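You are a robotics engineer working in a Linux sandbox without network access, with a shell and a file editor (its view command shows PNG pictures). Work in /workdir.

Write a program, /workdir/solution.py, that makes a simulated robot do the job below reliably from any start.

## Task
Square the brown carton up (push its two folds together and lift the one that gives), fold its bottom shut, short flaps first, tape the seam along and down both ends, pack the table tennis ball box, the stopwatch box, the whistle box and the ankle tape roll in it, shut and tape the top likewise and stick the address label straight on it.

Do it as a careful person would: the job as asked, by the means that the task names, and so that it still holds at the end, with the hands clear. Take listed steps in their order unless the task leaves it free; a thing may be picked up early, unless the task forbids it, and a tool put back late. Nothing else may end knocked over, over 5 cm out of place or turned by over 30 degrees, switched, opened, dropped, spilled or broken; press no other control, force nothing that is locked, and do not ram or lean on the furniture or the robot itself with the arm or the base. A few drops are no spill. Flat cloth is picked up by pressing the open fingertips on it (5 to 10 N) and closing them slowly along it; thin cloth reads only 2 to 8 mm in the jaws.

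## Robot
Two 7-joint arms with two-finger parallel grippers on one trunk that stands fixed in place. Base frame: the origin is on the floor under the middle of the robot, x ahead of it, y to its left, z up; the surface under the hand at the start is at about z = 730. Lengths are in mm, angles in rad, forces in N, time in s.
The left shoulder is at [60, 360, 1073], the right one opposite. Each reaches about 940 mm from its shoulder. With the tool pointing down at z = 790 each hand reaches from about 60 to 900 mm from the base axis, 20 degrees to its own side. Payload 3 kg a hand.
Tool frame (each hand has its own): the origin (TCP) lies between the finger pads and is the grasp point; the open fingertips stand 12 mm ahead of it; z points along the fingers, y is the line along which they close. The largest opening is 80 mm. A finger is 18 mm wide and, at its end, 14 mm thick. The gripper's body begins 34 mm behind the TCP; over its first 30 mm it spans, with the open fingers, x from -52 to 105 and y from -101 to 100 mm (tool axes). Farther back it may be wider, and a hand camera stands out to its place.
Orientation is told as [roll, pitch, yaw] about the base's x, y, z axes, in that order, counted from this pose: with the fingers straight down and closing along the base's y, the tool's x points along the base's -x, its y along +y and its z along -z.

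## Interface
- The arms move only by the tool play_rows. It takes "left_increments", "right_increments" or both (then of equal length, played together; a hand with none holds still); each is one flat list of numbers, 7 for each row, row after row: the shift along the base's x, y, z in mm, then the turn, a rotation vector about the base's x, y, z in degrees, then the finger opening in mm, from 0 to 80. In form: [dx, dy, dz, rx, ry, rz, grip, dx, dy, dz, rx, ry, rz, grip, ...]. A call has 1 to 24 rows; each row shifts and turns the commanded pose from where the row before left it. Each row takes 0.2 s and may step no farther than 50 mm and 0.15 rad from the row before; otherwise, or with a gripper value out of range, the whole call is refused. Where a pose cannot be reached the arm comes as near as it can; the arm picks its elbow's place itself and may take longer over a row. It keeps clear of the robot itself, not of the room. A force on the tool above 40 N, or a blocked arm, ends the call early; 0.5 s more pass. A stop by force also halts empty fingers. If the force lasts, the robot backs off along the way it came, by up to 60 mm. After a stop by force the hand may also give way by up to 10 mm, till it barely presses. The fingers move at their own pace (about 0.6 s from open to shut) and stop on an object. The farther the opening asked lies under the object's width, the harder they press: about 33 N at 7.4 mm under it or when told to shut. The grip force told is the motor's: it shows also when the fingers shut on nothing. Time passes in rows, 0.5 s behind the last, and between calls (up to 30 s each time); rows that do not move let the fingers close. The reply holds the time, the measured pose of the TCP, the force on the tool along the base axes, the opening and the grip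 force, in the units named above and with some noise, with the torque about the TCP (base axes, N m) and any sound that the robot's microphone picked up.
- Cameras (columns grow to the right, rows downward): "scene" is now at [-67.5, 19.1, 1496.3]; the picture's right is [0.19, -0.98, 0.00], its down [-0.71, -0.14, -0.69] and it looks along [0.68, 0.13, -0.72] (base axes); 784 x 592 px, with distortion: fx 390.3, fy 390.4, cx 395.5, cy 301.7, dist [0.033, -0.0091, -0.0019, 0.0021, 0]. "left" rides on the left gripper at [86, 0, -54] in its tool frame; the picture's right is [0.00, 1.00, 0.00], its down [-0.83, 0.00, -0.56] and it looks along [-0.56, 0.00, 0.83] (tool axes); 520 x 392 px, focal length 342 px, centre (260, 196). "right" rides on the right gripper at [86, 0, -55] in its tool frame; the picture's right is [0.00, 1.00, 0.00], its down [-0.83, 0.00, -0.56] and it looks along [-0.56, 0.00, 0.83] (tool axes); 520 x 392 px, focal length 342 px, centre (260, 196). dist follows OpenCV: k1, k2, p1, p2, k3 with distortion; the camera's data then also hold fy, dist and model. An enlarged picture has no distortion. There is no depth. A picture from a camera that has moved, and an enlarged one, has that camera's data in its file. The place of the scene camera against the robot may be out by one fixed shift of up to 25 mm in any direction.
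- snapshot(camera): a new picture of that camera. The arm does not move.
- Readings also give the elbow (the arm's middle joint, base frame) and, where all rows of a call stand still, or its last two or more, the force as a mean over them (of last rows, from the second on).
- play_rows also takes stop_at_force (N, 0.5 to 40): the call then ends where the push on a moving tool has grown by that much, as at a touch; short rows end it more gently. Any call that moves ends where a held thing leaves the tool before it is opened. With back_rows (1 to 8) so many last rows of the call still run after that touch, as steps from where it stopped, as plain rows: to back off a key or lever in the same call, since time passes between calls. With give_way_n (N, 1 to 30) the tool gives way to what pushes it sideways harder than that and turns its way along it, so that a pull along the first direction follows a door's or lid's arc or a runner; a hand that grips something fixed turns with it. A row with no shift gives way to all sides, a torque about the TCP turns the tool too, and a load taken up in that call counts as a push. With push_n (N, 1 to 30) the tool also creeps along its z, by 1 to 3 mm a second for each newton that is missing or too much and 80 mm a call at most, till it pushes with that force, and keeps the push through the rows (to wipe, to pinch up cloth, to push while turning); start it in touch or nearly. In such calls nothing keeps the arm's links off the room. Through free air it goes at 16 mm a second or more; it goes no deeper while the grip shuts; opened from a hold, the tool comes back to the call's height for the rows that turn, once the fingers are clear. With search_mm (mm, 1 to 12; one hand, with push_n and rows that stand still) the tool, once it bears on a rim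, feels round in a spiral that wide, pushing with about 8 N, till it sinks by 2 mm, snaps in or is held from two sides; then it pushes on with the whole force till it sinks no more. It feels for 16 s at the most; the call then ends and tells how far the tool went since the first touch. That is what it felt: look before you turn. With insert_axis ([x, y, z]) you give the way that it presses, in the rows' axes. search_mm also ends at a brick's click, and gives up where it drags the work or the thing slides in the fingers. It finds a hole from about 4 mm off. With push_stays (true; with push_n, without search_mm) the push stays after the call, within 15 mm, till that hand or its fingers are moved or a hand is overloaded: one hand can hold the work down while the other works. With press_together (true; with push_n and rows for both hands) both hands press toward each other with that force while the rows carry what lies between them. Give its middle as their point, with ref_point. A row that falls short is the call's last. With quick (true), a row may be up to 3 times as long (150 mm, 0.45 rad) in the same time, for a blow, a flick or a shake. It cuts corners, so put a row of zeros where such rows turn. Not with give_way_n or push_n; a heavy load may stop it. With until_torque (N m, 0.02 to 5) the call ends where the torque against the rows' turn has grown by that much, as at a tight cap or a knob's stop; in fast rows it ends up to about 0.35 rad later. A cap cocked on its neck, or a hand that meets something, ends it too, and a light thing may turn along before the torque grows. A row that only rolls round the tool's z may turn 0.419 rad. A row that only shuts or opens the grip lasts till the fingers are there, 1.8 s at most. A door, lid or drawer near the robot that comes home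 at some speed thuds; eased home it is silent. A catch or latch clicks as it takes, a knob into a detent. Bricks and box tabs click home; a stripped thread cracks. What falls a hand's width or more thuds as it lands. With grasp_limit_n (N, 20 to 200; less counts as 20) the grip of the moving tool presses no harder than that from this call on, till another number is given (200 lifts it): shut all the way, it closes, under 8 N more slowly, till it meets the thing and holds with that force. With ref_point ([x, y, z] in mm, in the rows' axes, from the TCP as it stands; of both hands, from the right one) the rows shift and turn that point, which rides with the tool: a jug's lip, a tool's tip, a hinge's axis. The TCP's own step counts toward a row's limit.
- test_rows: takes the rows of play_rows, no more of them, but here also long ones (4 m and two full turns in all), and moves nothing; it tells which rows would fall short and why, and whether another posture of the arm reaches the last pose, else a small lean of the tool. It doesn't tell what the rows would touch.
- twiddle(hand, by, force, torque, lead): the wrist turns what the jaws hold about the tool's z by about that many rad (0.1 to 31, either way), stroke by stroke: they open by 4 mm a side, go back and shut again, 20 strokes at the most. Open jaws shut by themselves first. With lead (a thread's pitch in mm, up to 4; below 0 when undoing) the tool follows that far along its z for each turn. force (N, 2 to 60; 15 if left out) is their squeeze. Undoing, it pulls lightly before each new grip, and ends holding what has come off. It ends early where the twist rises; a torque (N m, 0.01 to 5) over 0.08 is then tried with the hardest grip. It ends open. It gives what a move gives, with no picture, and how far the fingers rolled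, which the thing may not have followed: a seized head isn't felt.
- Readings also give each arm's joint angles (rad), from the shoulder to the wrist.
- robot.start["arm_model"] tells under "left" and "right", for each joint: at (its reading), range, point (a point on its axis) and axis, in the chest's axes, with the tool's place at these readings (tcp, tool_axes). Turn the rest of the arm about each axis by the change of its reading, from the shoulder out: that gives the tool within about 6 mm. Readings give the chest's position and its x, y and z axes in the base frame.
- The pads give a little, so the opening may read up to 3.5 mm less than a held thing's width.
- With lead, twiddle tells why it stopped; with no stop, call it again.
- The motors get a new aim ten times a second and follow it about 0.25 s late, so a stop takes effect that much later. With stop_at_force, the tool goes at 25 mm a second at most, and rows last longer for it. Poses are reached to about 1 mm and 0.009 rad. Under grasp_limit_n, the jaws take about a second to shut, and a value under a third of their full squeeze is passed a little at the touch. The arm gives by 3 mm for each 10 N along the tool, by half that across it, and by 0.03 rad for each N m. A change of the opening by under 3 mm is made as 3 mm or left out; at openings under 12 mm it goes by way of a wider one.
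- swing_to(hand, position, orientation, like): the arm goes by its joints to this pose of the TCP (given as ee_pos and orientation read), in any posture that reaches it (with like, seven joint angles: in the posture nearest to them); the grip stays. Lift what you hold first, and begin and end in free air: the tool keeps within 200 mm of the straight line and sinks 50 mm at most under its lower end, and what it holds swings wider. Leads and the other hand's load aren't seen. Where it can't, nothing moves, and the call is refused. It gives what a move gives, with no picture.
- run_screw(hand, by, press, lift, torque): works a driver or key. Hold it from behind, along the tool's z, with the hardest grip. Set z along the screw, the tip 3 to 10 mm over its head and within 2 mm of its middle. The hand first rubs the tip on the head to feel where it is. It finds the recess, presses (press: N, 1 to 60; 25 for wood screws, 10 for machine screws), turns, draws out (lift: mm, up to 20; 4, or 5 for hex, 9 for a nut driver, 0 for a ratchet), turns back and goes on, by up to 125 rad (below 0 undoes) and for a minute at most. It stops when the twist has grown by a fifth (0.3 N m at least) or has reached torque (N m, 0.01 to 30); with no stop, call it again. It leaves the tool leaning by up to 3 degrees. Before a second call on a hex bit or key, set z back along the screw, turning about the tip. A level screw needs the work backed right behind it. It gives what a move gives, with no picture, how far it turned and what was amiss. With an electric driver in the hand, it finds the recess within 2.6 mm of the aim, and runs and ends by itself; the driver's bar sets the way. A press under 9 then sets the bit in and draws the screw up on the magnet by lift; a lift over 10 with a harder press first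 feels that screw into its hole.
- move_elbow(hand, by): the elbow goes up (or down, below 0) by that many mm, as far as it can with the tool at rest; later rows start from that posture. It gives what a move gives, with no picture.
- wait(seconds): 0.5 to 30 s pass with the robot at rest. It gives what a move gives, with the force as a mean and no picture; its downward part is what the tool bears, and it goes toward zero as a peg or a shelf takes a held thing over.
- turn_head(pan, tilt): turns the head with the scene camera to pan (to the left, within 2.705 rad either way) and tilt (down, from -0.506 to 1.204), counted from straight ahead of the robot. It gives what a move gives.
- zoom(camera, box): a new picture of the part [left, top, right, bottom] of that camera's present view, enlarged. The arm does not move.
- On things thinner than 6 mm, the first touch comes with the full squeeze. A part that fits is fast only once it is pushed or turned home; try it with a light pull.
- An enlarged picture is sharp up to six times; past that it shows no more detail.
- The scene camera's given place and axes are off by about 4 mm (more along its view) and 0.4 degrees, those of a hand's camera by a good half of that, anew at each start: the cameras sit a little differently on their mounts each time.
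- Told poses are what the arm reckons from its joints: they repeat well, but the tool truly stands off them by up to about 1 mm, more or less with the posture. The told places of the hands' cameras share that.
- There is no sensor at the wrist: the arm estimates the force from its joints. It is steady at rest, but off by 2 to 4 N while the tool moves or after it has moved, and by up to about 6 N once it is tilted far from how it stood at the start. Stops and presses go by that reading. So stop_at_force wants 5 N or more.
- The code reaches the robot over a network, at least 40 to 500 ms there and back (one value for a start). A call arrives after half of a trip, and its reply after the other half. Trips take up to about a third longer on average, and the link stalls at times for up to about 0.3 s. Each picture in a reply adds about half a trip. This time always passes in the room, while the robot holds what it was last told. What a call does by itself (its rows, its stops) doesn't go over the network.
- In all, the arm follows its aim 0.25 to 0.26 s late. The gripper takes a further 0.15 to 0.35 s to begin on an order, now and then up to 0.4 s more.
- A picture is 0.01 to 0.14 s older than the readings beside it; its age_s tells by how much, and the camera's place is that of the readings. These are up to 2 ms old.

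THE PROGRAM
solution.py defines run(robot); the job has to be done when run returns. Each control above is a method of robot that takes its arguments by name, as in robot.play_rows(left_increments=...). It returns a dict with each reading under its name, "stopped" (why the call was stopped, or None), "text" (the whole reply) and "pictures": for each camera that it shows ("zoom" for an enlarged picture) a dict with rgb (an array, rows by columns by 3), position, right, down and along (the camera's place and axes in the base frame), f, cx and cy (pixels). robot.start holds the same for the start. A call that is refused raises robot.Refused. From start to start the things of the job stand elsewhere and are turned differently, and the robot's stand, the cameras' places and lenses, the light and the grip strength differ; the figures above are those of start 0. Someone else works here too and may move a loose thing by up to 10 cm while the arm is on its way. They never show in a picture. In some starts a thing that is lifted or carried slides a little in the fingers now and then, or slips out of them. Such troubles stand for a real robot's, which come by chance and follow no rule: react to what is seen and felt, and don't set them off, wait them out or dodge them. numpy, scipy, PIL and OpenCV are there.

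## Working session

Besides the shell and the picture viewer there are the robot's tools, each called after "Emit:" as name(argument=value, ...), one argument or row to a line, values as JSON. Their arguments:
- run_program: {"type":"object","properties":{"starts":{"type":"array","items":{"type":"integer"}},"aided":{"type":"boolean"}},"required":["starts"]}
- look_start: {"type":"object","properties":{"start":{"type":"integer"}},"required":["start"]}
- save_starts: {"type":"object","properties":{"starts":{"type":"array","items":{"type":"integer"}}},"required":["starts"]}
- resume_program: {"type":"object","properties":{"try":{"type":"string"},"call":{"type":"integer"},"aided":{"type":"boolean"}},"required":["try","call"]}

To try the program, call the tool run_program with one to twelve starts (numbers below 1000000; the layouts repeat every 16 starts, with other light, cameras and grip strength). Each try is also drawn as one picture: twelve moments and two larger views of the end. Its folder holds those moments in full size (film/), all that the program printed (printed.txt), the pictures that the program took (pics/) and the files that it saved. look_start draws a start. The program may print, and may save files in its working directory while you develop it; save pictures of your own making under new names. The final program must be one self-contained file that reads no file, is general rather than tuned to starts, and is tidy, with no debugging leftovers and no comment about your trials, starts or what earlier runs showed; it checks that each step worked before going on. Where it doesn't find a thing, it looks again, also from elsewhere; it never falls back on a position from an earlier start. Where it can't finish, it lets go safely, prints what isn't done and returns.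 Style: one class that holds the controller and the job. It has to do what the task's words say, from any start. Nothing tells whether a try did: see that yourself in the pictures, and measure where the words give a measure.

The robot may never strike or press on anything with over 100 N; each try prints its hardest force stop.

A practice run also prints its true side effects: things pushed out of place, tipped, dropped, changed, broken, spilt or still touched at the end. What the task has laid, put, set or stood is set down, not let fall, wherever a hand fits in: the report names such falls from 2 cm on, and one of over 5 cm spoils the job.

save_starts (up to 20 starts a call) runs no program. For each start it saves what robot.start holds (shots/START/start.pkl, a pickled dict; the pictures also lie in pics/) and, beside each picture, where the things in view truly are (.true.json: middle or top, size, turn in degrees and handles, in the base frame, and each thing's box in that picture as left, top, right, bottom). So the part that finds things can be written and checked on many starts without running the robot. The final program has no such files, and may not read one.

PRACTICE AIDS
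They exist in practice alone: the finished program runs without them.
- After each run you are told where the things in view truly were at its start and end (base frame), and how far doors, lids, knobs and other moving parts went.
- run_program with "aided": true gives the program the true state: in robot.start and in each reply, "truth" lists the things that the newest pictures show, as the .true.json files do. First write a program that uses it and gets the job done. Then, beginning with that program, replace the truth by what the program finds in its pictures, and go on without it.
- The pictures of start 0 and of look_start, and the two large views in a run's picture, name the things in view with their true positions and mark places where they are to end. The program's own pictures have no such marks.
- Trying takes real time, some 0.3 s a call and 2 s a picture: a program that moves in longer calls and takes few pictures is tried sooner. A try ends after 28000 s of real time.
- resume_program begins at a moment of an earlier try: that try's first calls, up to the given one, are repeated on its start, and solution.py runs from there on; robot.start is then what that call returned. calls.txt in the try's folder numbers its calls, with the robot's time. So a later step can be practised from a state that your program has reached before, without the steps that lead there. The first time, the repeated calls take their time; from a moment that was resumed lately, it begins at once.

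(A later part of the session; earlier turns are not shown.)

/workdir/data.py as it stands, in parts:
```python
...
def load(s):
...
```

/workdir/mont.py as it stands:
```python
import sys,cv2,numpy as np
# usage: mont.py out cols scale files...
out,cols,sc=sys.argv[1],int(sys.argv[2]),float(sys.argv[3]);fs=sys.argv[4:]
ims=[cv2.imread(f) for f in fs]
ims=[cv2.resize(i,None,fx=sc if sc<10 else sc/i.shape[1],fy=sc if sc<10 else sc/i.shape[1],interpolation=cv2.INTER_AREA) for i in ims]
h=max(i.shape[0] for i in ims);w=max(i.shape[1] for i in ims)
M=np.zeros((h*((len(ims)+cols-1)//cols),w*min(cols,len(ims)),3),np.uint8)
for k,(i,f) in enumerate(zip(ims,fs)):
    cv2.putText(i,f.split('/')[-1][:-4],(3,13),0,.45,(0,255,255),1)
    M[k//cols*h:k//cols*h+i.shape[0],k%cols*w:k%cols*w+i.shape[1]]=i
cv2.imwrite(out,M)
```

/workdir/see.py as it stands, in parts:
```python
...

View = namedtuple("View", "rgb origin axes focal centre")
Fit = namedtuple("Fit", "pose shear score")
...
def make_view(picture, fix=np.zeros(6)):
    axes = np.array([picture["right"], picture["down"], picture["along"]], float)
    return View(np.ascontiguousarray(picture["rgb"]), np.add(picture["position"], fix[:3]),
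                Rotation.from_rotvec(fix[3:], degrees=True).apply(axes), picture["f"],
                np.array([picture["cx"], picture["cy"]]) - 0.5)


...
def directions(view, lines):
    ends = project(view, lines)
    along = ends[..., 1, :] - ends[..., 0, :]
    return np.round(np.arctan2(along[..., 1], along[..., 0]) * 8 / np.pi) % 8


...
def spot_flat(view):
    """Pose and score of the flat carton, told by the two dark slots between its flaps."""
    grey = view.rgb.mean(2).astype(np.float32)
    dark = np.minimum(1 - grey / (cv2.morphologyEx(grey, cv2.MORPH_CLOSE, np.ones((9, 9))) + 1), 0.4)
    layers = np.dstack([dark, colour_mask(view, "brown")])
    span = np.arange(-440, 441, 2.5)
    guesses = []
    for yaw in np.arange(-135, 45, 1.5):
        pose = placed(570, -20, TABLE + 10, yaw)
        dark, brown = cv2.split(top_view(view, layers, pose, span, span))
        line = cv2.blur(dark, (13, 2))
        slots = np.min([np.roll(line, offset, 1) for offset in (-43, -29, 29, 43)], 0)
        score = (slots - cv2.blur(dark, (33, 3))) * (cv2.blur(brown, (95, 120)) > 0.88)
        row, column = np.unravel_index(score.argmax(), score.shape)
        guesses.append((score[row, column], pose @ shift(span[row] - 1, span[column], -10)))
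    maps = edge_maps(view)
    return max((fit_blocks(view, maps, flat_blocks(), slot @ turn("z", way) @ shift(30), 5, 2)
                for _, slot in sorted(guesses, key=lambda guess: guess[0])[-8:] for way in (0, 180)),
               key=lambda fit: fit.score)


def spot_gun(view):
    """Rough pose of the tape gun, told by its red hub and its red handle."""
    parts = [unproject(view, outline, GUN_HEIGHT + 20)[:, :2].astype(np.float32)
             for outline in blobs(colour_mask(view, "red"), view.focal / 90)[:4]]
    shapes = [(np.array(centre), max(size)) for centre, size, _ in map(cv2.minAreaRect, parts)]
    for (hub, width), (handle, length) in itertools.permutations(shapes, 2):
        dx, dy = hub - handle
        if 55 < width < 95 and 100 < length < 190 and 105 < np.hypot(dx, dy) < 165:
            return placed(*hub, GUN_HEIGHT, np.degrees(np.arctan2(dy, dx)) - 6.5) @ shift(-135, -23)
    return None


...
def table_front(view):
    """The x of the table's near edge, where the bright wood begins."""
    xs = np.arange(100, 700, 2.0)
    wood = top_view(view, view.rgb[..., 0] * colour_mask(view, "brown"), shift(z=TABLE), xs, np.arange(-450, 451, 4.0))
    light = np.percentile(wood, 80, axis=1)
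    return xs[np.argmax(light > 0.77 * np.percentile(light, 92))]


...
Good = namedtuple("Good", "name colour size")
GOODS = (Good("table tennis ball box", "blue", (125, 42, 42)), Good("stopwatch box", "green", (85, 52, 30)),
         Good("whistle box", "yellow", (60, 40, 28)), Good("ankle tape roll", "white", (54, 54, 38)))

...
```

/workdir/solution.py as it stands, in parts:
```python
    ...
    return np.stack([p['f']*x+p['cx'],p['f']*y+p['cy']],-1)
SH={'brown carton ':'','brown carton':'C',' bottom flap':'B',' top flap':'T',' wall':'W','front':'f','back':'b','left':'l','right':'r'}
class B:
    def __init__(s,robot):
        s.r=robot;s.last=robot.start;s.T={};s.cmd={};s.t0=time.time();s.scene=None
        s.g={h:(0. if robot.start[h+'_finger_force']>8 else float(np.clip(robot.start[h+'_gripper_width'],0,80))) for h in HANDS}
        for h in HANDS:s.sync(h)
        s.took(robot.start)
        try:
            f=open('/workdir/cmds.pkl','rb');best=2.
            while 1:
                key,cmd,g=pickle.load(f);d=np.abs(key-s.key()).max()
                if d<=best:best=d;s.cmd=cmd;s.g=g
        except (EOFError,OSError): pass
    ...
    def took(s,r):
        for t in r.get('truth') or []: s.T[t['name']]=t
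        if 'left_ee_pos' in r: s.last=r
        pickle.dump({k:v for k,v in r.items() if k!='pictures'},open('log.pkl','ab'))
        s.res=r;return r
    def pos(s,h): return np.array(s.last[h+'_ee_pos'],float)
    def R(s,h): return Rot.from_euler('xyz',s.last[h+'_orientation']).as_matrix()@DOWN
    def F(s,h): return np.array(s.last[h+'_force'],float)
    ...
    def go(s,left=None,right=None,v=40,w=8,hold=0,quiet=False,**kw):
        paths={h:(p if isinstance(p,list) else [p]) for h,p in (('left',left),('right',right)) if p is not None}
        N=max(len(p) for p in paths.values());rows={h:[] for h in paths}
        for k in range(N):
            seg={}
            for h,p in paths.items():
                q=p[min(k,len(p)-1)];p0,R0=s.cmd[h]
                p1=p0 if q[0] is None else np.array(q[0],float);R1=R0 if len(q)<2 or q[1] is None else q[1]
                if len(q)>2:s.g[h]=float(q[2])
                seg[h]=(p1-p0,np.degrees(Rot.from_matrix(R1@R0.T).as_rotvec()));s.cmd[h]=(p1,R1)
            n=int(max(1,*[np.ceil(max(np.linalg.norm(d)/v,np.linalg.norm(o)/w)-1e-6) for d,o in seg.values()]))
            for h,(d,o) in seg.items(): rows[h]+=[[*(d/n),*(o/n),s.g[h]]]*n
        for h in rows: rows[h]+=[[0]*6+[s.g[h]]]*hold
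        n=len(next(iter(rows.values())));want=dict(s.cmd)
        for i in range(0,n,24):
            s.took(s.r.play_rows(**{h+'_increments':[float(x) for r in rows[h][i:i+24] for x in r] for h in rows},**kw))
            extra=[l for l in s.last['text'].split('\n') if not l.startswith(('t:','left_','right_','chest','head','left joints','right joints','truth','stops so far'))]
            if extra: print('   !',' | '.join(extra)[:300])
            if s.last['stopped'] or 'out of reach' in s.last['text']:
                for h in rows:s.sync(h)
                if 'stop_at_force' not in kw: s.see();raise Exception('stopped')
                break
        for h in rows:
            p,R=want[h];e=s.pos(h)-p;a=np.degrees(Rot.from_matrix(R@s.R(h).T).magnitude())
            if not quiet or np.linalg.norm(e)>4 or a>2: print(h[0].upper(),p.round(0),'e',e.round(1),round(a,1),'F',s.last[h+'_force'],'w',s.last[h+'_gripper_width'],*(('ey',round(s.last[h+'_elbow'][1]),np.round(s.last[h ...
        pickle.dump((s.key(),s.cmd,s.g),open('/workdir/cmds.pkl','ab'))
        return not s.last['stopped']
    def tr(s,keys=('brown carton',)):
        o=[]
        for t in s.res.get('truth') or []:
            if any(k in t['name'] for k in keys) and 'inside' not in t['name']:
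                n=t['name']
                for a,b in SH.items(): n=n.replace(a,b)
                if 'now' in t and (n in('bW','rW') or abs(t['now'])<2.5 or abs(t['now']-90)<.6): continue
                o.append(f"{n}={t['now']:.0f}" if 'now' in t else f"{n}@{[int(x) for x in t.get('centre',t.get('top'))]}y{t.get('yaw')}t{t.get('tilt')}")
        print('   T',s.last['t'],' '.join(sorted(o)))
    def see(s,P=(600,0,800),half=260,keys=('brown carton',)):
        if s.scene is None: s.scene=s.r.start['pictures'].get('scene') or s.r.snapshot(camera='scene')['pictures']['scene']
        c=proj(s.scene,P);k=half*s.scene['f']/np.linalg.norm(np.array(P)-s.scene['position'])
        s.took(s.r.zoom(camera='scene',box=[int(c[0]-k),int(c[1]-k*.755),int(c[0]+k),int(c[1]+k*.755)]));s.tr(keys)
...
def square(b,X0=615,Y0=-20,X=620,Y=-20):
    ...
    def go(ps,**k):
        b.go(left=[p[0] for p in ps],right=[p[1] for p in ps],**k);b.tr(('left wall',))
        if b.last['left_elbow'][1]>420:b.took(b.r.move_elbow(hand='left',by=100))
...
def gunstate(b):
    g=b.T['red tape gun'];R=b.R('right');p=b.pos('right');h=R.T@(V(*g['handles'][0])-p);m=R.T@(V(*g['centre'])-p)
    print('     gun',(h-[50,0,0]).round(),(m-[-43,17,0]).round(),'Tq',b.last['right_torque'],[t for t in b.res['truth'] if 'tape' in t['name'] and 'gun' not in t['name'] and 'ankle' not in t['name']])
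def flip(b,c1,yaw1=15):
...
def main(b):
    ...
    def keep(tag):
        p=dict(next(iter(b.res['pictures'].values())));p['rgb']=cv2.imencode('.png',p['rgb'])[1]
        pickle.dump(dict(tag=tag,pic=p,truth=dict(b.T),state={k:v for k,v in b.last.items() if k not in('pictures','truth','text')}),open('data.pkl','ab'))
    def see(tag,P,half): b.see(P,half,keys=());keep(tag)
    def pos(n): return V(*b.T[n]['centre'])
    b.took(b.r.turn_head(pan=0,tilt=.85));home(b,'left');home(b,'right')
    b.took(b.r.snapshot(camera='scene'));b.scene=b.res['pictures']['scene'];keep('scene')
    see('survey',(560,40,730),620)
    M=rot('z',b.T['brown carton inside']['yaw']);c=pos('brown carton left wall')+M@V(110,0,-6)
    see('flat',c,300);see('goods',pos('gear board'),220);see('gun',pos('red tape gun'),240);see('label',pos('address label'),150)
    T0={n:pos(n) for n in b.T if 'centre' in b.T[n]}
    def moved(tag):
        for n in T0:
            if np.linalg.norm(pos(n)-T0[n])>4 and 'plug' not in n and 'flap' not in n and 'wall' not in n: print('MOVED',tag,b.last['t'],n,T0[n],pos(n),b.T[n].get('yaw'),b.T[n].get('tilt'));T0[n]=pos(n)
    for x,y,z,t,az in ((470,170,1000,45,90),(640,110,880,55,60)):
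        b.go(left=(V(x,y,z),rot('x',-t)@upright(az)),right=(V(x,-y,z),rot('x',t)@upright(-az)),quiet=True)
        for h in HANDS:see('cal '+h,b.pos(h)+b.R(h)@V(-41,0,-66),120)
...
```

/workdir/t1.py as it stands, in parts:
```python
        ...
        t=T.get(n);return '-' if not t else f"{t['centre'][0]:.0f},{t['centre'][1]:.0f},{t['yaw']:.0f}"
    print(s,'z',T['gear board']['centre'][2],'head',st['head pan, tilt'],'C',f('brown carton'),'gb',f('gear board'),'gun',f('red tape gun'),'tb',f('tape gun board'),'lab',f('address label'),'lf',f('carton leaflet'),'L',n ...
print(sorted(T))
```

View /workdir/v/m.png

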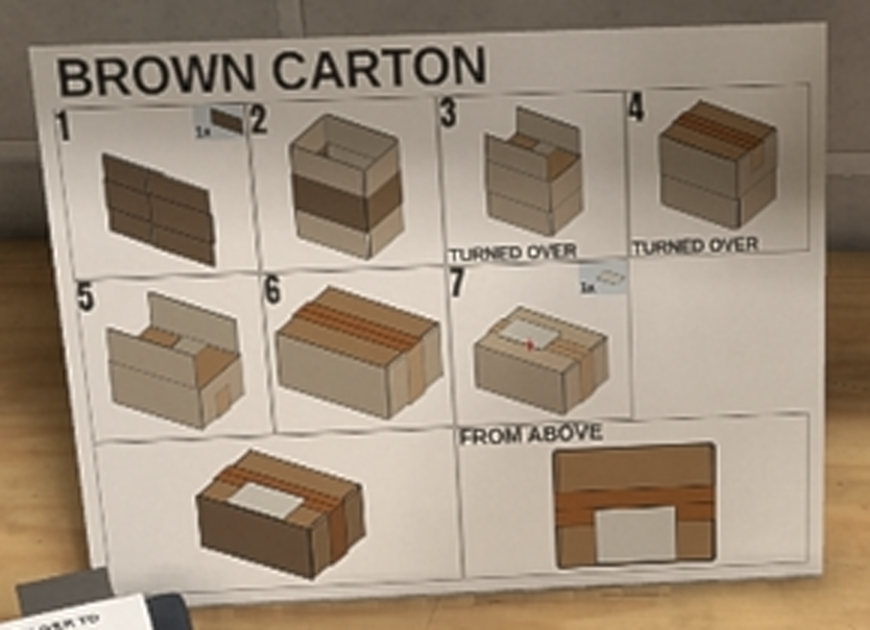

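```bash
cd /workdir && cut -c1-220 runs/037_start1/out.txt; cut -c1-160 runs/038_start1/out.txt | head -24; grep -v "^   T" runs/033_start1/out.txt | tail -26 | cut -c1-140;  python3 mont.py v/m.png 3 450 $(ls runs/037_start1/pics/*.png | grep -v scene | sed -n '2,7p')
```

```text
   T 514.8 address label@[797, 295, 805]y-90.0t0
R [700.  20. 900.] e [ 0.2 -0.7 -1.1] 0.4 F [1.8, -0.7, 0.3] w 50.1 ey -367 [-0.2  0.9  0.8  1.6  0.   0.6 -1.1]
L [718. 295. 810.] e [-0.4  0.1  0.4] 0.3 F [-2.1, -1.7, -0.9] w 24.1 ey 401 [-0.3  0.7  0.3  1.9 -2.7  0.3  1. ]
L [737. 295. 805.] e [ 0.4 -0.4  0.1] 0.3 F [-0.3, -1.5, -1.6] w 24.1
   T 529.7 address label@[797, 295, 805]y-90.0t0
L [745. 295. 814.] e [-0.6 -0.3  5.7] 0.9 F [-6.8, -0.2, 8.5] w 3.9 ey 399 [-0.2  0.7  0.3  1.8 -2.6  0.3  0.9]
   T 532.9 address label@[801, 295, 811]y-90.0t0
L [746. 295. 828.] e [1.3 0.3 2.5] 0.3 F [-0.3, -0.7, -0.1] w 0.3
   T 535.3 address label@[794, 295, 828]y-90.0t39
L [751. 295. 848.] e [-0.3 -0.5  0.5] 0.3 F [-2.1, -1.7, -4.3] w 0.3
   T 536.9 address label@[804, 294, 826]y-90.0t20
L [759. 295. 868.] e [-0.5  0.4  0.4] 0.3 F [-2.2, -2.6, -3.1] w 0.3
   T 538.5 address label@[808, 295, 836]y-90.0t33
L [771. 295. 893.] e [-0.4  0.2  0.2] 0.3 F [0.4, -2.2, -1.3] w 0.3
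   T 540.4 address label@[810, 295, 849]y-90.0t51
L [776. 295. 933.] e [-0.5 -0.3  0.7] 0.3 F [0.1, -3.4, -3.9] w 0.3
   T 542.6 address label@[815, 294, 889]y-90.0t51
   T 542.6 address label@[815, 295, 889]y-90.0t51
L [553.  12. 964.] e [-0.  -0.8  0.3] 0.3 F [-0.8, -0.8, -2.7] w 0.3 ey 267 [ 0.6  0.2  0.1  2.2 -1.2  0.7  0.4]
   T 550.5 address label@[587, 21, 916]y-74.0t56
L [553.  12. 929.] e [ 0.4 -0.4  0.5] 0.3 F [0.1, -2.0, -0.5] w 0.3
   T 552.5 address label@[587, 21, 881]y-74.0t56
L [541.   9. 914.] e [-0.1 -0.5 -0.1] 0.3 F [-1.2, -1.7, -1.3] w 0.3
   T 554.1 address label@[582, 20, 873]y-74.0t43
L [529.   5. 894.] e [ 0.  -0.6 -0.1] 0.3 F [0.0, -1.7, -2.0] w 0.3
   T 555.8 address label@[576, 18, 863]y-74.0t29
L [522.   3. 874.] e [ 0.6 -0.5  0.3] 0.2 F [0.6, -2.3, 0.6] w 0.3
   T 557.4 address label@[572, 17, 853]y-74.0t11
L [519.   2. 860.] e [ 0.4 -0.5  4.2] 0.5 F [-2.0, 3.5, 10.4] w 0.3
   T 558.8 address label@[570, 16, 848]y-74.0t1
L [525.   4. 865.] e [-0.2 -1.4 -0.2] 0.2 F [-2.0, -0.9, -2.6] w 15.7 ey 228 [ 0.7  0.4 -0.   2.2 -1.4  0.6  0.6]
   T 560.9 address label@[572, 16, 846]y-74.0t0
L [511.   0. 865.] e [ 0.2 -1.2 -0.2] 0.2 F [-0.5, -1.6, -3.7] w 15.7
   T 562.3 address label@[568, 15, 835]y-74.0t0
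L [492.  -5. 865.] e [ 0.1 -1.6 -0.1] 0.2 F [-0.1, -3.0, -1.0] w 15.7
   T 563.9 address label@[568, 15, 835]y-74.0t0
L [468. -12. 879.] e [ 0.3 -0.3 -0.2] 0.2 F [1.3, -1.9, -2.7] w 15.7
   T 566.0 address label@[568, 15, 835]y-74.0t0
L [563.  15. 905.] e [ 0.2 -0.6  0.4] 0.4 F [-1.9, -1.1, -0.3] w 0.0 ey 277 [ 0.3  0.4  0.3  2.  -0.2  0.8 -0.6]
   T 570.1 address label@[568, 15, 835]y-74.0t0
L [600.  25. 842.] e [ 0.7 -0.4  5.3] 0.3 F [-6.6, -0.1, 11.5] w 0.0
L [563.  15. 842.] e [ 0.3 -1.4  5.2] 0.2 F [-3.6, 3.2, 11.0] w 0.0
R [584. -62. 984.] e [-0.4 -0.6 -0.1] 0.2 F [1.3, 0.8, -1.1] w 0.0
L [497. -48. 910.] e [-0.5  0.6 -0.2] 0.2 F [-1.3, -2.4, 0.0] w 80.1 ey 285 [ 0.2  0.4  0.6  2.2 -1.   0.5  1.5]
L [497. -48. 841.] e [-0.3  0.2  7.5] 0.5 F [-2.1, -0.4, 17.9] w 30.5
R [ 729.   15. 1055.] e [ 0.7 -0.8  1.2] 0.1 F [1.9, -0.8, -4.8] w 22.1 ey -334 [-0.   0.9  0.4  1.2  1.3  1.4  0.9]
R [731.  15. 964.] e [ 0.5 -0.9  0.4] 0.2 F [3.3, -2.3, -3.3] w 22.1
   ! heard: rip, snap, rip, rip
R [ 613.  -16. 1031.] e [ 1.1 -0.3  3.7] 0.3 F [5.1, -0.5, 4.8] w 22.1
   ! heard: rip, rip, rip, rip
   ! heard: rip, rip
R [351. -87. 980.] e [-0.4 -2.   0.1] 0.4 F [3.6, -1.5, -1.7] w 21.8
L [620.  29. 841.] e [-0.3  1.1  8.1] 0.2 F [-7.0, 0.8, 19.4] w 40.0
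   ! heard: rip, snap, rip
R [330. -92. 912.] e [-1.8 -1.5  0.3] 1.0 F [-0.1, -1.4, -2.8] w 22.1
   ! heard: snap
R [371. -81. 943.] e [-1.7 -2.2  0.5] 1.2 F [-0.9, -2.9, -4.5] w 22.1
R [ 401.  -73. 1065.] e [-1.1 -2.4  0.3] 0.6 F [2.3, -0.4, -4.9] w 22.1
R [ 618. -352.  784.] e [-1.7 -2.8  0. ] 0.4 F [1.9, 0.2, -4.9] w 22.1 ey -384 [-0.2  0.5  0.2  2.2 -0.2  0.5  0.1]
R [ 618. -352.  769.] e [-0.5 -3.1  0.9] 0.4 F [1.0, 0.5, -2.7] w 22.1
   ! stopped in row 23 (left hand): the force on the tool passed its limit at 70 N (the readings are from after the stop); the commanded pos
  b.go(left=campose(V(770,295,800),V(1,0,-.35),V(0,-1,0),220));b.snap('left');print(b.T['address label'],b.T['label feeder']);home(b,'left')
    ~~~~^^^^^^^^^^^^^^^^^^^^^^^^^^^^^^^^^^^^^^^^^^^^^^^^^^^^^^^^
  File "solution.py", line 72, in go
    if 'stop_at_force' not in kw: s.see();raise Exception('stopped')
                                          ^^^^^^^^^^^^^^^^^^^^^^^^^^
Exception: stopped
```

View /workdir/v/m.png

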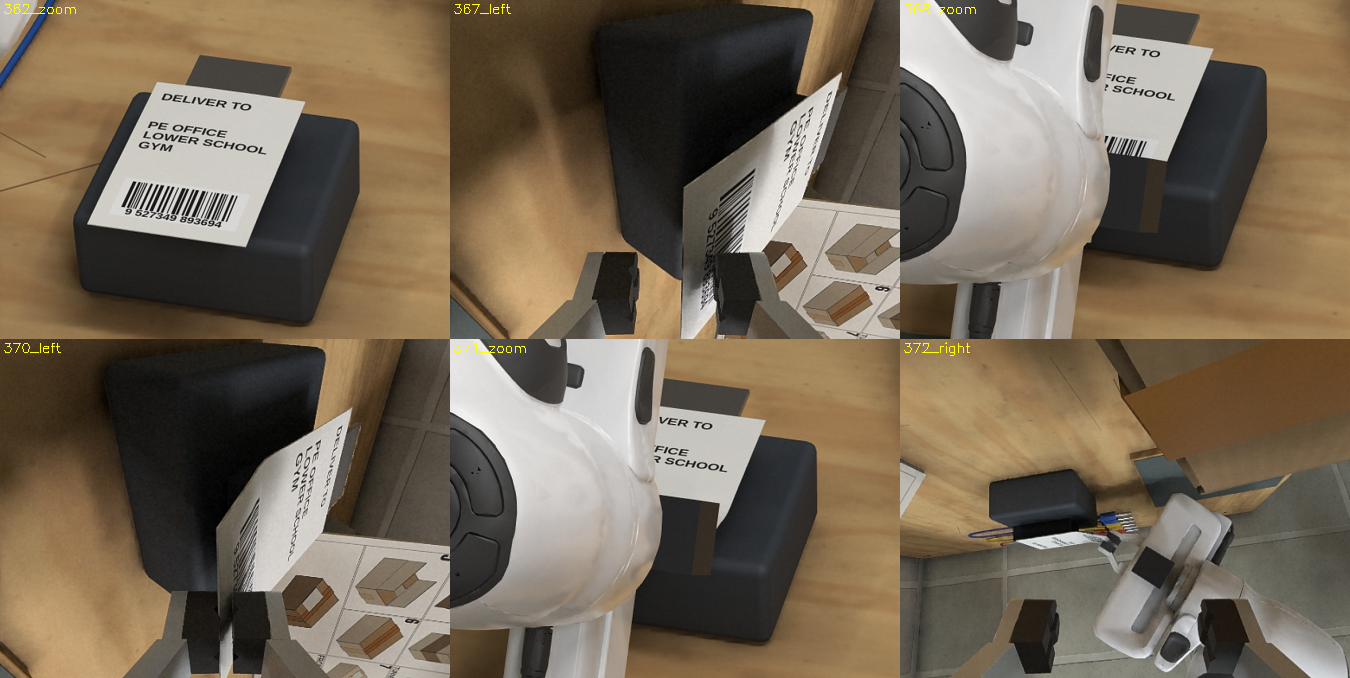

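```bash
cd /workdir && cp see.py see_old.py && cat > job.py <<'E'
"""Set up a flat carton, tape its bottom, pack it, tape its top and label it.

Poses are 4 x 4 matrices in the base frame; lengths are in mm and angles in degrees. The frame of the
standing carton lies midway between the creases of its upper short flaps, with x along the seam, away
from the robot. All things are found in the scene camera's pictures by fitting their edges.
"""
import itertools
from collections import namedtuple
from functools import partial

import cv2
import numpy as np
from scipy.ndimage import map_coordinates
from scipy.optimize import least_squares
from scipy.spatial.transform import Rotation

View = namedtuple("View", "rgb origin axes focal centre")
Fit = namedtuple("Fit", "score pose shear")
Good = namedtuple("Good", "name colour size lean height shove")

TABLE = 730.0
BOARD = 740.0
GUN_HEIGHT = 769.0
LABEL_HEIGHT = 805.0
LABEL_SIZE = (114, 76, 0.3)
FLAT_SIZE = (384, 264, 40)
CREASE_UPTURNED = 908.0
CREASE_UPRIGHT = 829.0
SEAM_YAW = 15.0
SAFE_HEIGHT = 1050.0

# The hand only fits into the middle of the carton, so it leans to set a good down off the middle, with
# the TCP at the given height, and shoves it on with the back of a finger (first lean, last lean, height).
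GOODS = (Good("table tennis ball box", "blue", (125, 42, 42), 20, 779, (0, 0, 778)),
         Good("stopwatch box", "green", (85, 52, 30), -9, 778, (24, 6, 772)),
         Good("whistle box", "yellow", (60, 40, 28), 4, 773, None),
         Good("ankle tape roll", "white", (54, 54, 38), 0, 798, None))

HANDS = ("left", "right")
SIDES = (1, -1)
DOWN = np.diag([-1.0, 1.0, -1.0, 1.0])
HOME_JOINTS = [-0.1, -0.45, 0.15, 2.5, 0.05, 1.1, 0.0]
BLACK_BOX = ((-41, 0, -64), (22, 32, 36))
HAND_PARTS = (BLACK_BOX, ((0, 0, -72), (44, 204, 76)), ((65, 0, -69), (92, 32, 32)), ((0, 0, -190), (90, 90, 160)))
CORNERS = np.array(list(itertools.product((-0.5, 0.5), repeat=3)))


class Trouble(Exception):
    """A step did not go as it should."""


# Geometry

def sin(degrees):
    return np.sin(np.radians(degrees))


def cos(degrees):
    return np.cos(np.radians(degrees))


def shift(x=0.0, y=0.0, z=0.0):
    pose = np.eye(4)
    pose[:3, 3] = x, y, z
    return pose


def turn(axis, degrees):
    pose = np.eye(4)
    i, j = {"x": (1, 2), "y": (2, 0), "z": (0, 1)}[axis]
    pose[i, i] = pose[j, j] = cos(degrees)
    pose[j, i], pose[i, j] = sin(degrees), -sin(degrees)
    return pose


def placed(x, y, z, yaw):
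    return shift(x, y, z) @ turn("z", yaw)


def upright(azimuth):
    """Tool orientation with the fingers down and the camera toward the azimuth."""
    return turn("z", azimuth - 180) @ DOWN


def yaw_of(pose):
    return np.degrees(np.arctan2(pose[1, 0], pose[0, 0]))


def between(first, last, part):
    """The level pose that lies this part of the way from first to last."""
    swing = yaw_of(np.linalg.inv(first) @ last)
    return placed(*(first + (last - first) * part)[:3, 3], yaw_of(first) + swing * part)


def apart(first, second):
    return np.linalg.norm((first - second)[:3, 3])


def apply(pose, points):
    return np.asarray(points, float) @ pose[:3, :3].T + pose[:3, 3]


def local(pose, points):
    return (np.asarray(points, float) - pose[:3, 3]) @ pose[:3, :3]


def grid(*axes):
    return np.stack(np.meshgrid(*axes, indexing="ij"), -1).reshape(-1, len(axes))


def block_points(pose, size):
    return apply(pose, grid(*[np.linspace(-side / 2, side / 2, int(side / 14) + 2) for side in size]))


def block_clearance(points, pose, size):
    """Distance from a block to the nearest of the points; below 0 if one lies inside."""
    beyond = np.abs(local(pose, points)) - np.divide(size, 2)
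    return (np.linalg.norm(np.maximum(beyond, 0), axis=1) + np.minimum(beyond.max(1), 0)).min(initial=100)


def hand_clearance(points, pose, grip):
    points = points[np.linalg.norm(points - apply(pose, (0, 0, -100)), axis=1) < 200]
    fingers = [((0, side * (grip + thick) / 2, z), (19, thick, long))
               for side in SIDES for thick, z, long in ((14, 2, 20), (26, -21, 26))]
    return min(block_clearance(points, pose @ shift(*middle), size) for middle, size in (*HAND_PARTS, *fingers))


# Shapes of the things, as blocks (pose, size) and as short lines along their edges

def side_blocks(pose, long, upper=0, lower=0):
    """One wall with its lower and upper flap; x runs along the wall, y into the carton and z up."""
    length, half = (220, 51) if long else (160, 47)
    return [(pose, (length, 3.5, 2 * half))] + [
        (pose @ shift(z=end * half) @ turn("x", -end * angle) @ shift(z=end * 40.75), (length - 5, 3.5, 81.5))
        for end, angle in ((-1, lower), (1, upper))]


def flat_blocks():
    """The flat carton on the table, with x from the fold of the upper short wall to the other fold."""
    layer = (side_blocks(shift(-190, 0, -1) @ turn("y", -2) @ shift(80) @ turn("x", 90), False)
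             + side_blocks(shift(80, 0, 4.5) @ turn("x", 90), True))
    return [(shift(z=6.3) @ turn("y", half) @ pose, size) for half in (0, 180) for pose, size in layer]


def carton_blocks(flaps, lower):
    """The standing carton, with its near, far, left and right upper flaps folded in by these angles."""
    blocks = []
    for yaw, long, angle in zip((-90, 90, 180, 0), (False, False, True, True), flaps):
        blocks += side_blocks(turn("z", yaw) @ shift(0, -81.75 if long else -111.75, -47), long, angle, lower)
    return blocks


def gun_blocks(pose):
    """Handle, roll and roller of the tape gun; x runs from the middle of the handle toward the roller."""
    return [(pose @ shift(5), (128, 22, 28)), (pose @ shift(215, -25, 0), (70, 50, 56))] + [
        (pose @ shift(131, 25) @ turn("z", yaw), (106, 44, 54)) for yaw in (0, 45, 90, 135)]


def hidden(points, blocks, eye):
    result = np.zeros(len(points), bool)
    for pose, size in blocks:
        start = local(pose, points)
        way = local(pose, eye) - start + 1e-9
        half = np.divide(size, 2) - 0.1
        limits = np.array([(-half - start) / way, (half - start) / way])
        result |= np.maximum(limits.min(0).max(1), 0) < limits.max(0).min(1)
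    return result


def block_lines(blocks, eye, spacing=6.0, others=()):
    """Short pieces of those edges of the blocks that neither they nor the others hide from the eye."""
    lines = []
    for pose, size in blocks:
        for first, last in itertools.combinations(CORNERS * size, 2):
            length = np.linalg.norm(last - first)
            if np.count_nonzero(last - first) == 1 and length > spacing:
                along = (last - first) / length
                points = first + np.outer(np.arange(spacing / 2, length, spacing), along)
                lines.append(apply(pose, np.stack([points, points + along], 1)))
    lines = np.concatenate(lines)
    return lines[~hidden(lines[:, 0], [*blocks, *others], eye)]


def circle_lines(x, y, z, radius):
    angles = np.arange(0, 360, 240 / radius)[:, None] + (0, 1)
    return np.stack([x + radius * cos(angles), y + radius * sin(angles), np.full_like(angles, z)], -1)


def gun_lines(eye):
    return np.concatenate([circle_lines(131, 25.3, 25.7, 54), circle_lines(131, 25.3, 25.7, 36.6),
                           circle_lines(237, -36, 27, 12), block_lines([(shift(5), (126, 19, 27))], eye)])


def box_lines(size, eye):
    return block_lines([(np.eye(4), size)], eye, 4)


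def roll_lines(eye):
    foot = circle_lines(0, 0, -19, 27)
    return np.concatenate([circle_lines(0, 0, 19, 27), circle_lines(0, 0, 19, 14.5),
                           foot[foot[:, 0, :2] @ eye[:2] > 27 ** 2]])


# Pictures

def make_view(picture, fix=(0, 0, 0, 0, 0, 0)):
    """A picture with its camera, moved by the shift and the rotation vector in fix."""
    axes = Rotation.from_rotvec(fix[3:], degrees=True).apply([picture[key] for key in ("right", "down", "along")])
    return View(np.ascontiguousarray(picture["rgb"]), np.add(picture["position"], fix[:3]), axes, picture["f"],
                np.array([picture["cx"], picture["cy"]]) - 0.5)


def project(view, points):
    seen = (points - view.origin) @ view.axes.T
    return seen[..., :2] / np.maximum(seen[..., 2:], 5) * view.focal + view.centre


def unproject(view, pixels, height):
    rays = (pixels - view.centre) / view.focal @ view.axes[:2] + view.axes[2]
    return view.origin + rays * (height - view.origin[2]) / rays[..., 2:]


def top_view(view, image, pose, xs, ys):
    """The image resampled on the xy plane of the pose, with rows along xs and columns along ys."""
    pixels = project(view, apply(pose, grid(xs, ys, [0]))).reshape(len(xs), len(ys), 2)
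    return cv2.remap(image, pixels.astype(np.float32), None, cv2.INTER_LINEAR)


def colour_mask(view, colour):
    red, green, blue = np.moveaxis(cv2.GaussianBlur(view.rgb.astype(np.float32), (0, 0), 1.0), 2, 0) + 6
    return {"blue": (red < 0.6 * blue) & (green < 0.8 * blue),
            "green": (red < 0.68 * green) & (blue < 0.82 * green),
            "yellow": (green - blue > 0.47 * red) & (green < 1.05 * red) & (green > 0.68 * red),
            "red": (green < 0.45 * red) & (green - blue < 0.14 * red),
            "brown": (blue < 0.72 * red) & (green > 0.55 * red) & (green < 0.95 * red)}[colour].astype(np.uint8)


def blobs(mask, smallest):
    """Outlines of the patches that are at least so many pixels wide, largest first."""
    outlines = cv2.findContours(mask, cv2.RETR_EXTERNAL, cv2.CHAIN_APPROX_NONE)[0]
    disc = cv2.getStructuringElement(cv2.MORPH_ELLIPSE, (int(smallest) | 1,) * 2)
    solid = cv2.morphologyEx(cv2.drawContours(mask.copy(), outlines, -1, 1, -1), cv2.MORPH_OPEN, disc)
    outlines = cv2.findContours(solid, cv2.RETR_EXTERNAL, cv2.CHAIN_APPROX_NONE)[0]
    return [outline[:, 0] for outline in sorted(outlines, key=cv2.contourArea, reverse=True)]


def edge_maps(view):
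    """For each of three blurs, the strength (0 to 1) of the picture's edges in eight directions."""
    image = cv2.GaussianBlur(view.rgb.astype(np.float32), (0, 0), 0.9)
    across, down = cv2.Sobel(image, -1, 1, 0) / 8, cv2.Sobel(image, -1, 0, 1) / 8
    slopes = np.array([np.linalg.norm(across * float(sin(angle)) - down * float(cos(angle)), axis=2)
                       for angle in np.arange(0, 180, 22.5)]) / (cv2.blur(image.mean(2), (41, 41)) + 25)
    slopes = np.maximum(slopes - np.roll(slopes, 4, 0), 0)
    slopes /= slopes + 0.04
    return {blur: np.array([cv2.GaussianBlur(layer, (0, 0), blur) for layer in slopes]) for blur in (4, 2, 0.7)}


def support(view, layers, lines, points):
    """Mean strength, at the points, of edges that run like the lines."""
    along = project(view, lines[:, 1]) - project(view, lines[:, 0])
    layer = np.round(np.arctan2(along[:, 1], along[:, 0]) * 8 / np.pi) % 8
    columns, rows = np.moveaxis(project(view, points), -1, 0)
    return map_coordinates(layers, np.broadcast_arrays(layer, rows, columns), order=1).mean(-1)


def fit_lines(view, maps, lines, place, guess, steps, reach):
    """Score and parameters, within reach of the guess, at which place(parameters, points) puts the lines on edges."""
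    best = np.array(guess, float)
    counts = np.ceil(np.divide(reach, steps))
    for blur, scale in ((4, 1), (2, 0.5), (0.7, 0.25), (0.7, 0.1), (0.7, 0.04)):
        now = np.stack([place(best[None], lines[:, end])[0] for end in (0, 1)], 1)
        trials = best + grid(*[np.arange(-count, count + 1) for count in counts]) * steps * scale
        scores = np.concatenate([support(view, maps[blur], now, place(part, lines[:, 0]))
                                 for part in np.array_split(trials, len(trials) // 300 + 1)])
        best, counts = trials[scores.argmax()], 2 * (counts > 0)
    return scores.max(), best


def fit_pose(view, maps, shape, pose, reach, swing, shear=0):
    """Slide, turn and shear a thing on its level, from the pose on; shape(eye) gives its lines."""
    def place(trials, points):
        dx, dy, yaw, skew = trials.T[..., None]
        x, y = points[:, 0] + points[:, 1] * sin(skew), points[:, 1] * cos(skew)
        return np.stack(np.broadcast_arrays(dx + x * cos(yaw) - y * sin(yaw), dy + x * sin(yaw) + y * cos(yaw),
                                            points[:, 2] + pose[2, 3]), -1)

    lines = shape(local(pose, view.origin))
    step = 7 * np.linalg.norm(pose[:3, 3] - view.origin) / view.focal
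    angle = np.degrees(step / np.linalg.norm(lines[:, 0, :2], axis=1).mean())
    score, (x, y, yaw, skew) = fit_lines(view, maps, lines, place, (*pose[:2, 3], yaw_of(pose), 0),
                                         (step, step, angle, 2 * angle), (reach, reach, swing, shear))
    return Fit(score, placed(x, y, pose[2, 3], yaw), skew)


def best_fit(fits):
    return max(fits, key=lambda fit: fit.score, default=Fit(0, None, 0))


def fit_black_box(view, tool):
    """Score, true place and pixel of the black box on a hand."""
    pose = tool @ shift(*BLACK_BOX[0])
    lines = block_lines([(pose, BLACK_BOX[1])], view.origin, 2)
    score, offset = fit_lines(view, edge_maps(view), lines,
                              lambda trials, points: points + (trials @ view.axes[:2])[:, None],
                              (0, 0), (1.5, 1.5), (48, 48))
    return score, pose[:3, 3], project(view, pose[:3, 3] + offset @ view.axes[:2])


def flap_angle(view, maps, carton, flaps, lower, index):
    """The angle by which one upper flap is seen to be folded in."""
    def score(angle):
        blocks = [(carton @ pose, size)
                  for pose, size in carton_blocks([*flaps[:index], angle, *flaps[index + 1:]], lower)]
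        lines = block_lines([blocks[3 * index + 2]], view.origin, others=blocks)
        return (support(view, maps[2], lines, lines[:, 0]) - 0.12) * np.sqrt(len(lines)) if len(lines) else 0

    return max(range(-8, 92, 2), key=score)


def guess_flat(view):
    """Poses at which the flat carton may lie, told by the two dark slots between its flaps."""
    grey = view.rgb.mean(2).astype(np.float32)
    dark = np.minimum(1 - grey / (cv2.morphologyEx(grey, cv2.MORPH_CLOSE, np.ones((9, 9))) + 1), 0.4)
    layers = np.dstack([dark, colour_mask(view, "brown")])
    span = np.arange(-440, 441, 2.5)
    guesses = []
    for yaw in np.arange(-135, 45, 1.5):
        pose = placed(570, -20, TABLE + 10, yaw)
        dark, brown = cv2.split(top_view(view, layers, pose, span, span))
        line = cv2.blur(dark, (13, 2))
        slots = np.min([np.roll(line, offset, 1) for offset in (-43, -29, 29, 43)], 0)
        score = (slots - cv2.blur(dark, (33, 3))) * (cv2.blur(brown, (95, 120)) > 0.85)
        row, column = np.unravel_index(score.argmax(), score.shape)
        guesses.append((score[row, column], pose @ shift(span[row] - 1, span[column], -10)))
    guesses.sort(key=lambda guess: -guess[0])
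    return [slot @ turn("z", way) @ shift(30) for _, slot in guesses[:10] for way in (0, 180)]


def guess_gun(view):
    """Poses at which the tape gun may lie, told by its red hub and its red handle."""
    outlines = [unproject(view, outline, GUN_HEIGHT + 20)[:, :2].astype(np.float32)
                for outline in blobs(colour_mask(view, "red"), view.focal / 90)[:5]]
    parts = [(np.array(middle), max(size)) for middle, size, _ in map(cv2.minAreaRect, outlines)]
    return [placed(*hub, GUN_HEIGHT, np.degrees(np.arctan2(*(hub - handle)[::-1])) - 6.5) @ shift(-135, -23)
            for (hub, width), (handle, length) in itertools.permutations(parts, 2)
            if 55 < width < 100 < length < 200 and 100 < np.linalg.norm(hub - handle) < 170]


def guess_label(view):
    """Pose at which the label may lie: a white patch with the dark feeder showing below it."""
    xs, ys = np.arange(380, 1000, 4.0), np.arange(-460, 461, 4.0)
    picture = top_view(view, view.rgb, shift(z=LABEL_HEIGHT), xs, ys).astype(np.float32)
    contrast = cv2.blur(picture[..., 2], (17, 27))[20:] - 1.5 * cv2.blur(picture[..., 0], (15, 7))[:-20]
    row, column = np.unravel_index(contrast.argmax(), contrast.shape)
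    return [placed(xs[row + 20], ys[column], LABEL_HEIGHT, yaw) for yaw in (-30, 0, 30)]


def guess_box(view, colour, height):
    """Poses at which a box of this colour may stand, with its middle at the height."""
    mask = cv2.morphologyEx(colour_mask(view, colour), cv2.MORPH_CLOSE, np.ones((5, 5)))
    return [placed(*unproject(view, outline.mean(0), height), yaw)
            for outline in blobs(mask, view.focal / 80)[:3] for yaw in range(0, 180, 30)]


def guess_roll(view, height, xs, ys):
    """Pose at which the roll may stand, with its middle at the height: a white ring round a dark core."""
    white = np.log(top_view(view, view.rgb.min(2), shift(z=height + 19), xs, ys) + np.float32(20))
    ring = np.min([np.roll(white, (round(10 * cos(angle)), round(10 * sin(angle))), (0, 1))
                   for angle in range(0, 360, 30)], 0)
    contrast = 1.5 * ring - cv2.dilate(white, np.ones((7, 7)))
    row, column = np.unravel_index(contrast.argmax(), contrast.shape)
    return [shift(xs[row], ys[column], height)]


def table_front(view):
    """The x of the table's near edge, where the bright wood begins."""
    xs = np.arange(100, 700, 2.0)
    wood = top_view(view, view.rgb[..., 0] * colour_mask(view, "brown"), shift(z=TABLE), xs, np.arange(-450, 451, 4.0))
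    light = np.percentile(wood, 80, axis=1)
    return xs[np.argmax(light > 0.77 * np.percentile(light, 92))]


def table_clutter(view, front):
    """Points on the outlines of all that lies on the table and is not brown."""
    xs, ys = np.arange(front + 10, 1100, 3.0), np.arange(-560, 600, 3.0)
    covered = top_view(view, 1 - colour_mask(view, "brown"), shift(z=BOARD), xs, ys)
    covered = cv2.dilate(cv2.morphologyEx(covered, cv2.MORPH_OPEN, np.ones((7, 5))), np.ones((2, 2)))
    rows, columns = np.nonzero(covered - cv2.erode(covered, np.ones((3, 3))))
    return np.column_stack([xs[rows], ys[columns], np.full(len(rows), BOARD)])[::2]


def taped_part(view, pose, xs):
    """How much of the x axis of the pose is covered by tape, which is more orange than the card beside it."""
    picture = top_view(view, view.rgb, pose, xs, np.arange(-60, 61, 4.0)) + np.float32(5)
    orange = np.log(picture[..., 0] / picture[..., 2])
    card = np.minimum(np.median(orange[:, :6], 1), np.median(orange[:, -6:], 1))
    return np.mean(np.median(orange[:, 13:18], 1) > card + 0.17)


class Packer:
    """The controller of the two arms and the job that they do."""

    def __init__(self, robot):
        self.robot = robot
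        self.state = robot.start
        self.aim = {hand: self.tool(hand) for hand in HANDS}
        self.grip = dict.fromkeys(HANDS, 80.0)
        self.taken_from = {}
        self.fix = np.zeros(6)
        self.scene = None
        self.front = None
        self.clutter = None
        self.obstacles = {}
        self.site = None
        self.carton = None
        self.shear = 0.0
        self.flaps = [0, 0, 0, 0]

    # Moving

    def tool(self, hand):
        pose = shift(*self.state[hand + "_ee_pos"])
        pose[:3, :3] = Rotation.from_euler("xyz", self.state[hand + "_orientation"]).as_matrix()
        return pose @ DOWN

    def width(self, hand):
        return self.state[hand + "_gripper_width"]

    def move(self, left=None, right=None, speed=40, hold=0, **options):
        """Lead the hands through waypoints, each a pose or (pose, opening), by at most `speed` mm a row.

        Returns whether stop_at_force ended the move; any other stop is trouble.
        """
        paths = {hand: path if isinstance(path, list) else [path]
                 for hand, path in zip(HANDS, (left, right)) if path is not None}
        rows = {hand: [] for hand in paths}
        for waypoints in zip(*paths.values()):
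            steps = []
            for hand, waypoint in zip(paths, waypoints):
                pose, self.grip[hand] = waypoint if isinstance(waypoint, tuple) else (waypoint, self.grip[hand])
                spin = Rotation.from_matrix(pose[:3, :3] @ self.aim[hand][:3, :3].T).as_rotvec(degrees=True)
                steps.append(np.r_[(pose - self.aim[hand])[:3, 3], spin])
                self.aim[hand] = pose
            count = int(max(max(np.linalg.norm(step[:3]) / speed, np.linalg.norm(step[3:]) / 8) for step in steps)) + 1
            for hand, step in zip(paths, steps):
                rows[hand] += [[*step / count, self.grip[hand]]] * count
        for hand in rows:
            rows[hand] += [[0] * 6 + [self.grip[hand]]] * hold
        for first in range(0, max(map(len, rows.values())), 24):
            if self.play({hand: rows[hand][first:first + 24] for hand in rows}, options):
                return True
        return False

    def play(self, rows, options):
        self.state = self.robot.play_rows(
            **{hand + "_increments": np.ravel(rows[hand]).astype(float).tolist() for hand in rows}, **options)
        stop = self.state["stopped"] or ("a pose is out of reach" if "out of reach" in self.state["text"] else None)
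        if stop:
            self.aim.update({hand: self.tool(hand) for hand in rows})
            if "as much as was asked" not in self.state["text"]:
                raise Trouble(stop)
        return bool(stop)

    def move_both(self, pairs, **options):
        return self.move(*map(list, zip(*pairs)), **options)

    def carry(self, stages):
        """Move both hands through stages of (pairs, speed); on trouble, take the carton back the way it came."""
        way = []
        try:
            for pairs, speed in stages:
                done = len(way)
                way += pairs
                self.move_both(pairs, speed=speed)
        except Trouble:
            misses = [sum(apart(pose, self.aim[hand]) for (pose, _), hand in zip(pair, HANDS)) for pair in way[done:]]
            self.move_both(way[max(done + int(np.argmin(misses)) - 1, 0)::-1], speed=15)
            raise

    def set_grip(self, hand, opening, **options):
        self.move(**{hand: (self.aim[hand], opening)}, hold=2, **options)

    def home(self, *hands):
        """Lift the hands straight up and swing them aside, into a posture with the elbows well placed."""
        for hand in hands or HANDS:
            rise = SAFE_HEIGHT - self.aim[hand][2, 3]
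            if rise > 5:
                self.move(**{hand: shift(z=rise) @ self.aim[hand]})
        for hand in hands or HANDS:
            pose = shift(450, 330 if hand == "left" else -330, 1080) @ DOWN
            if not np.allclose(pose, self.aim[hand]):
                self.state = self.robot.swing_to(hand=hand, position=pose[:3, 3].tolist(), orientation=[0, 0, 0],
                                                 like=HOME_JOINTS)
                self.aim[hand] = self.tool(hand) if self.state["stopped"] else pose
                if self.state["stopped"]:
                    raise Trouble(self.state["stopped"])

    def put_back(self, hand):
        """Set what the hand holds down where it was taken from."""
        pose = self.taken_from.pop(hand)
        self.move(**{hand: [shift(z=max(1000 - self.aim[hand][2, 3], 0)) @ self.aim[hand], shift(z=220) @ pose]})
        self.aim[hand] = self.tool(hand)
        self.move(**{hand: shift(z=25) @ pose})
        self.move(**{hand: pose}, speed=5, stop_at_force=9)
        self.set_grip(hand, min(self.width(hand) + 24, 80))
        self.move(**{hand: shift(z=120) @ self.aim[hand]})

    def let_go(self):
        """Free both hands of whatever they touch or hold and take them out of the way."""
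        for hand in HANDS:
            if hand in self.taken_from and self.width(hand) > 10:
                self.put_back(hand)
            else:
                self.taken_from.pop(hand, None)
                self.set_grip(hand, max(self.grip[hand], 20))
            self.home(hand)

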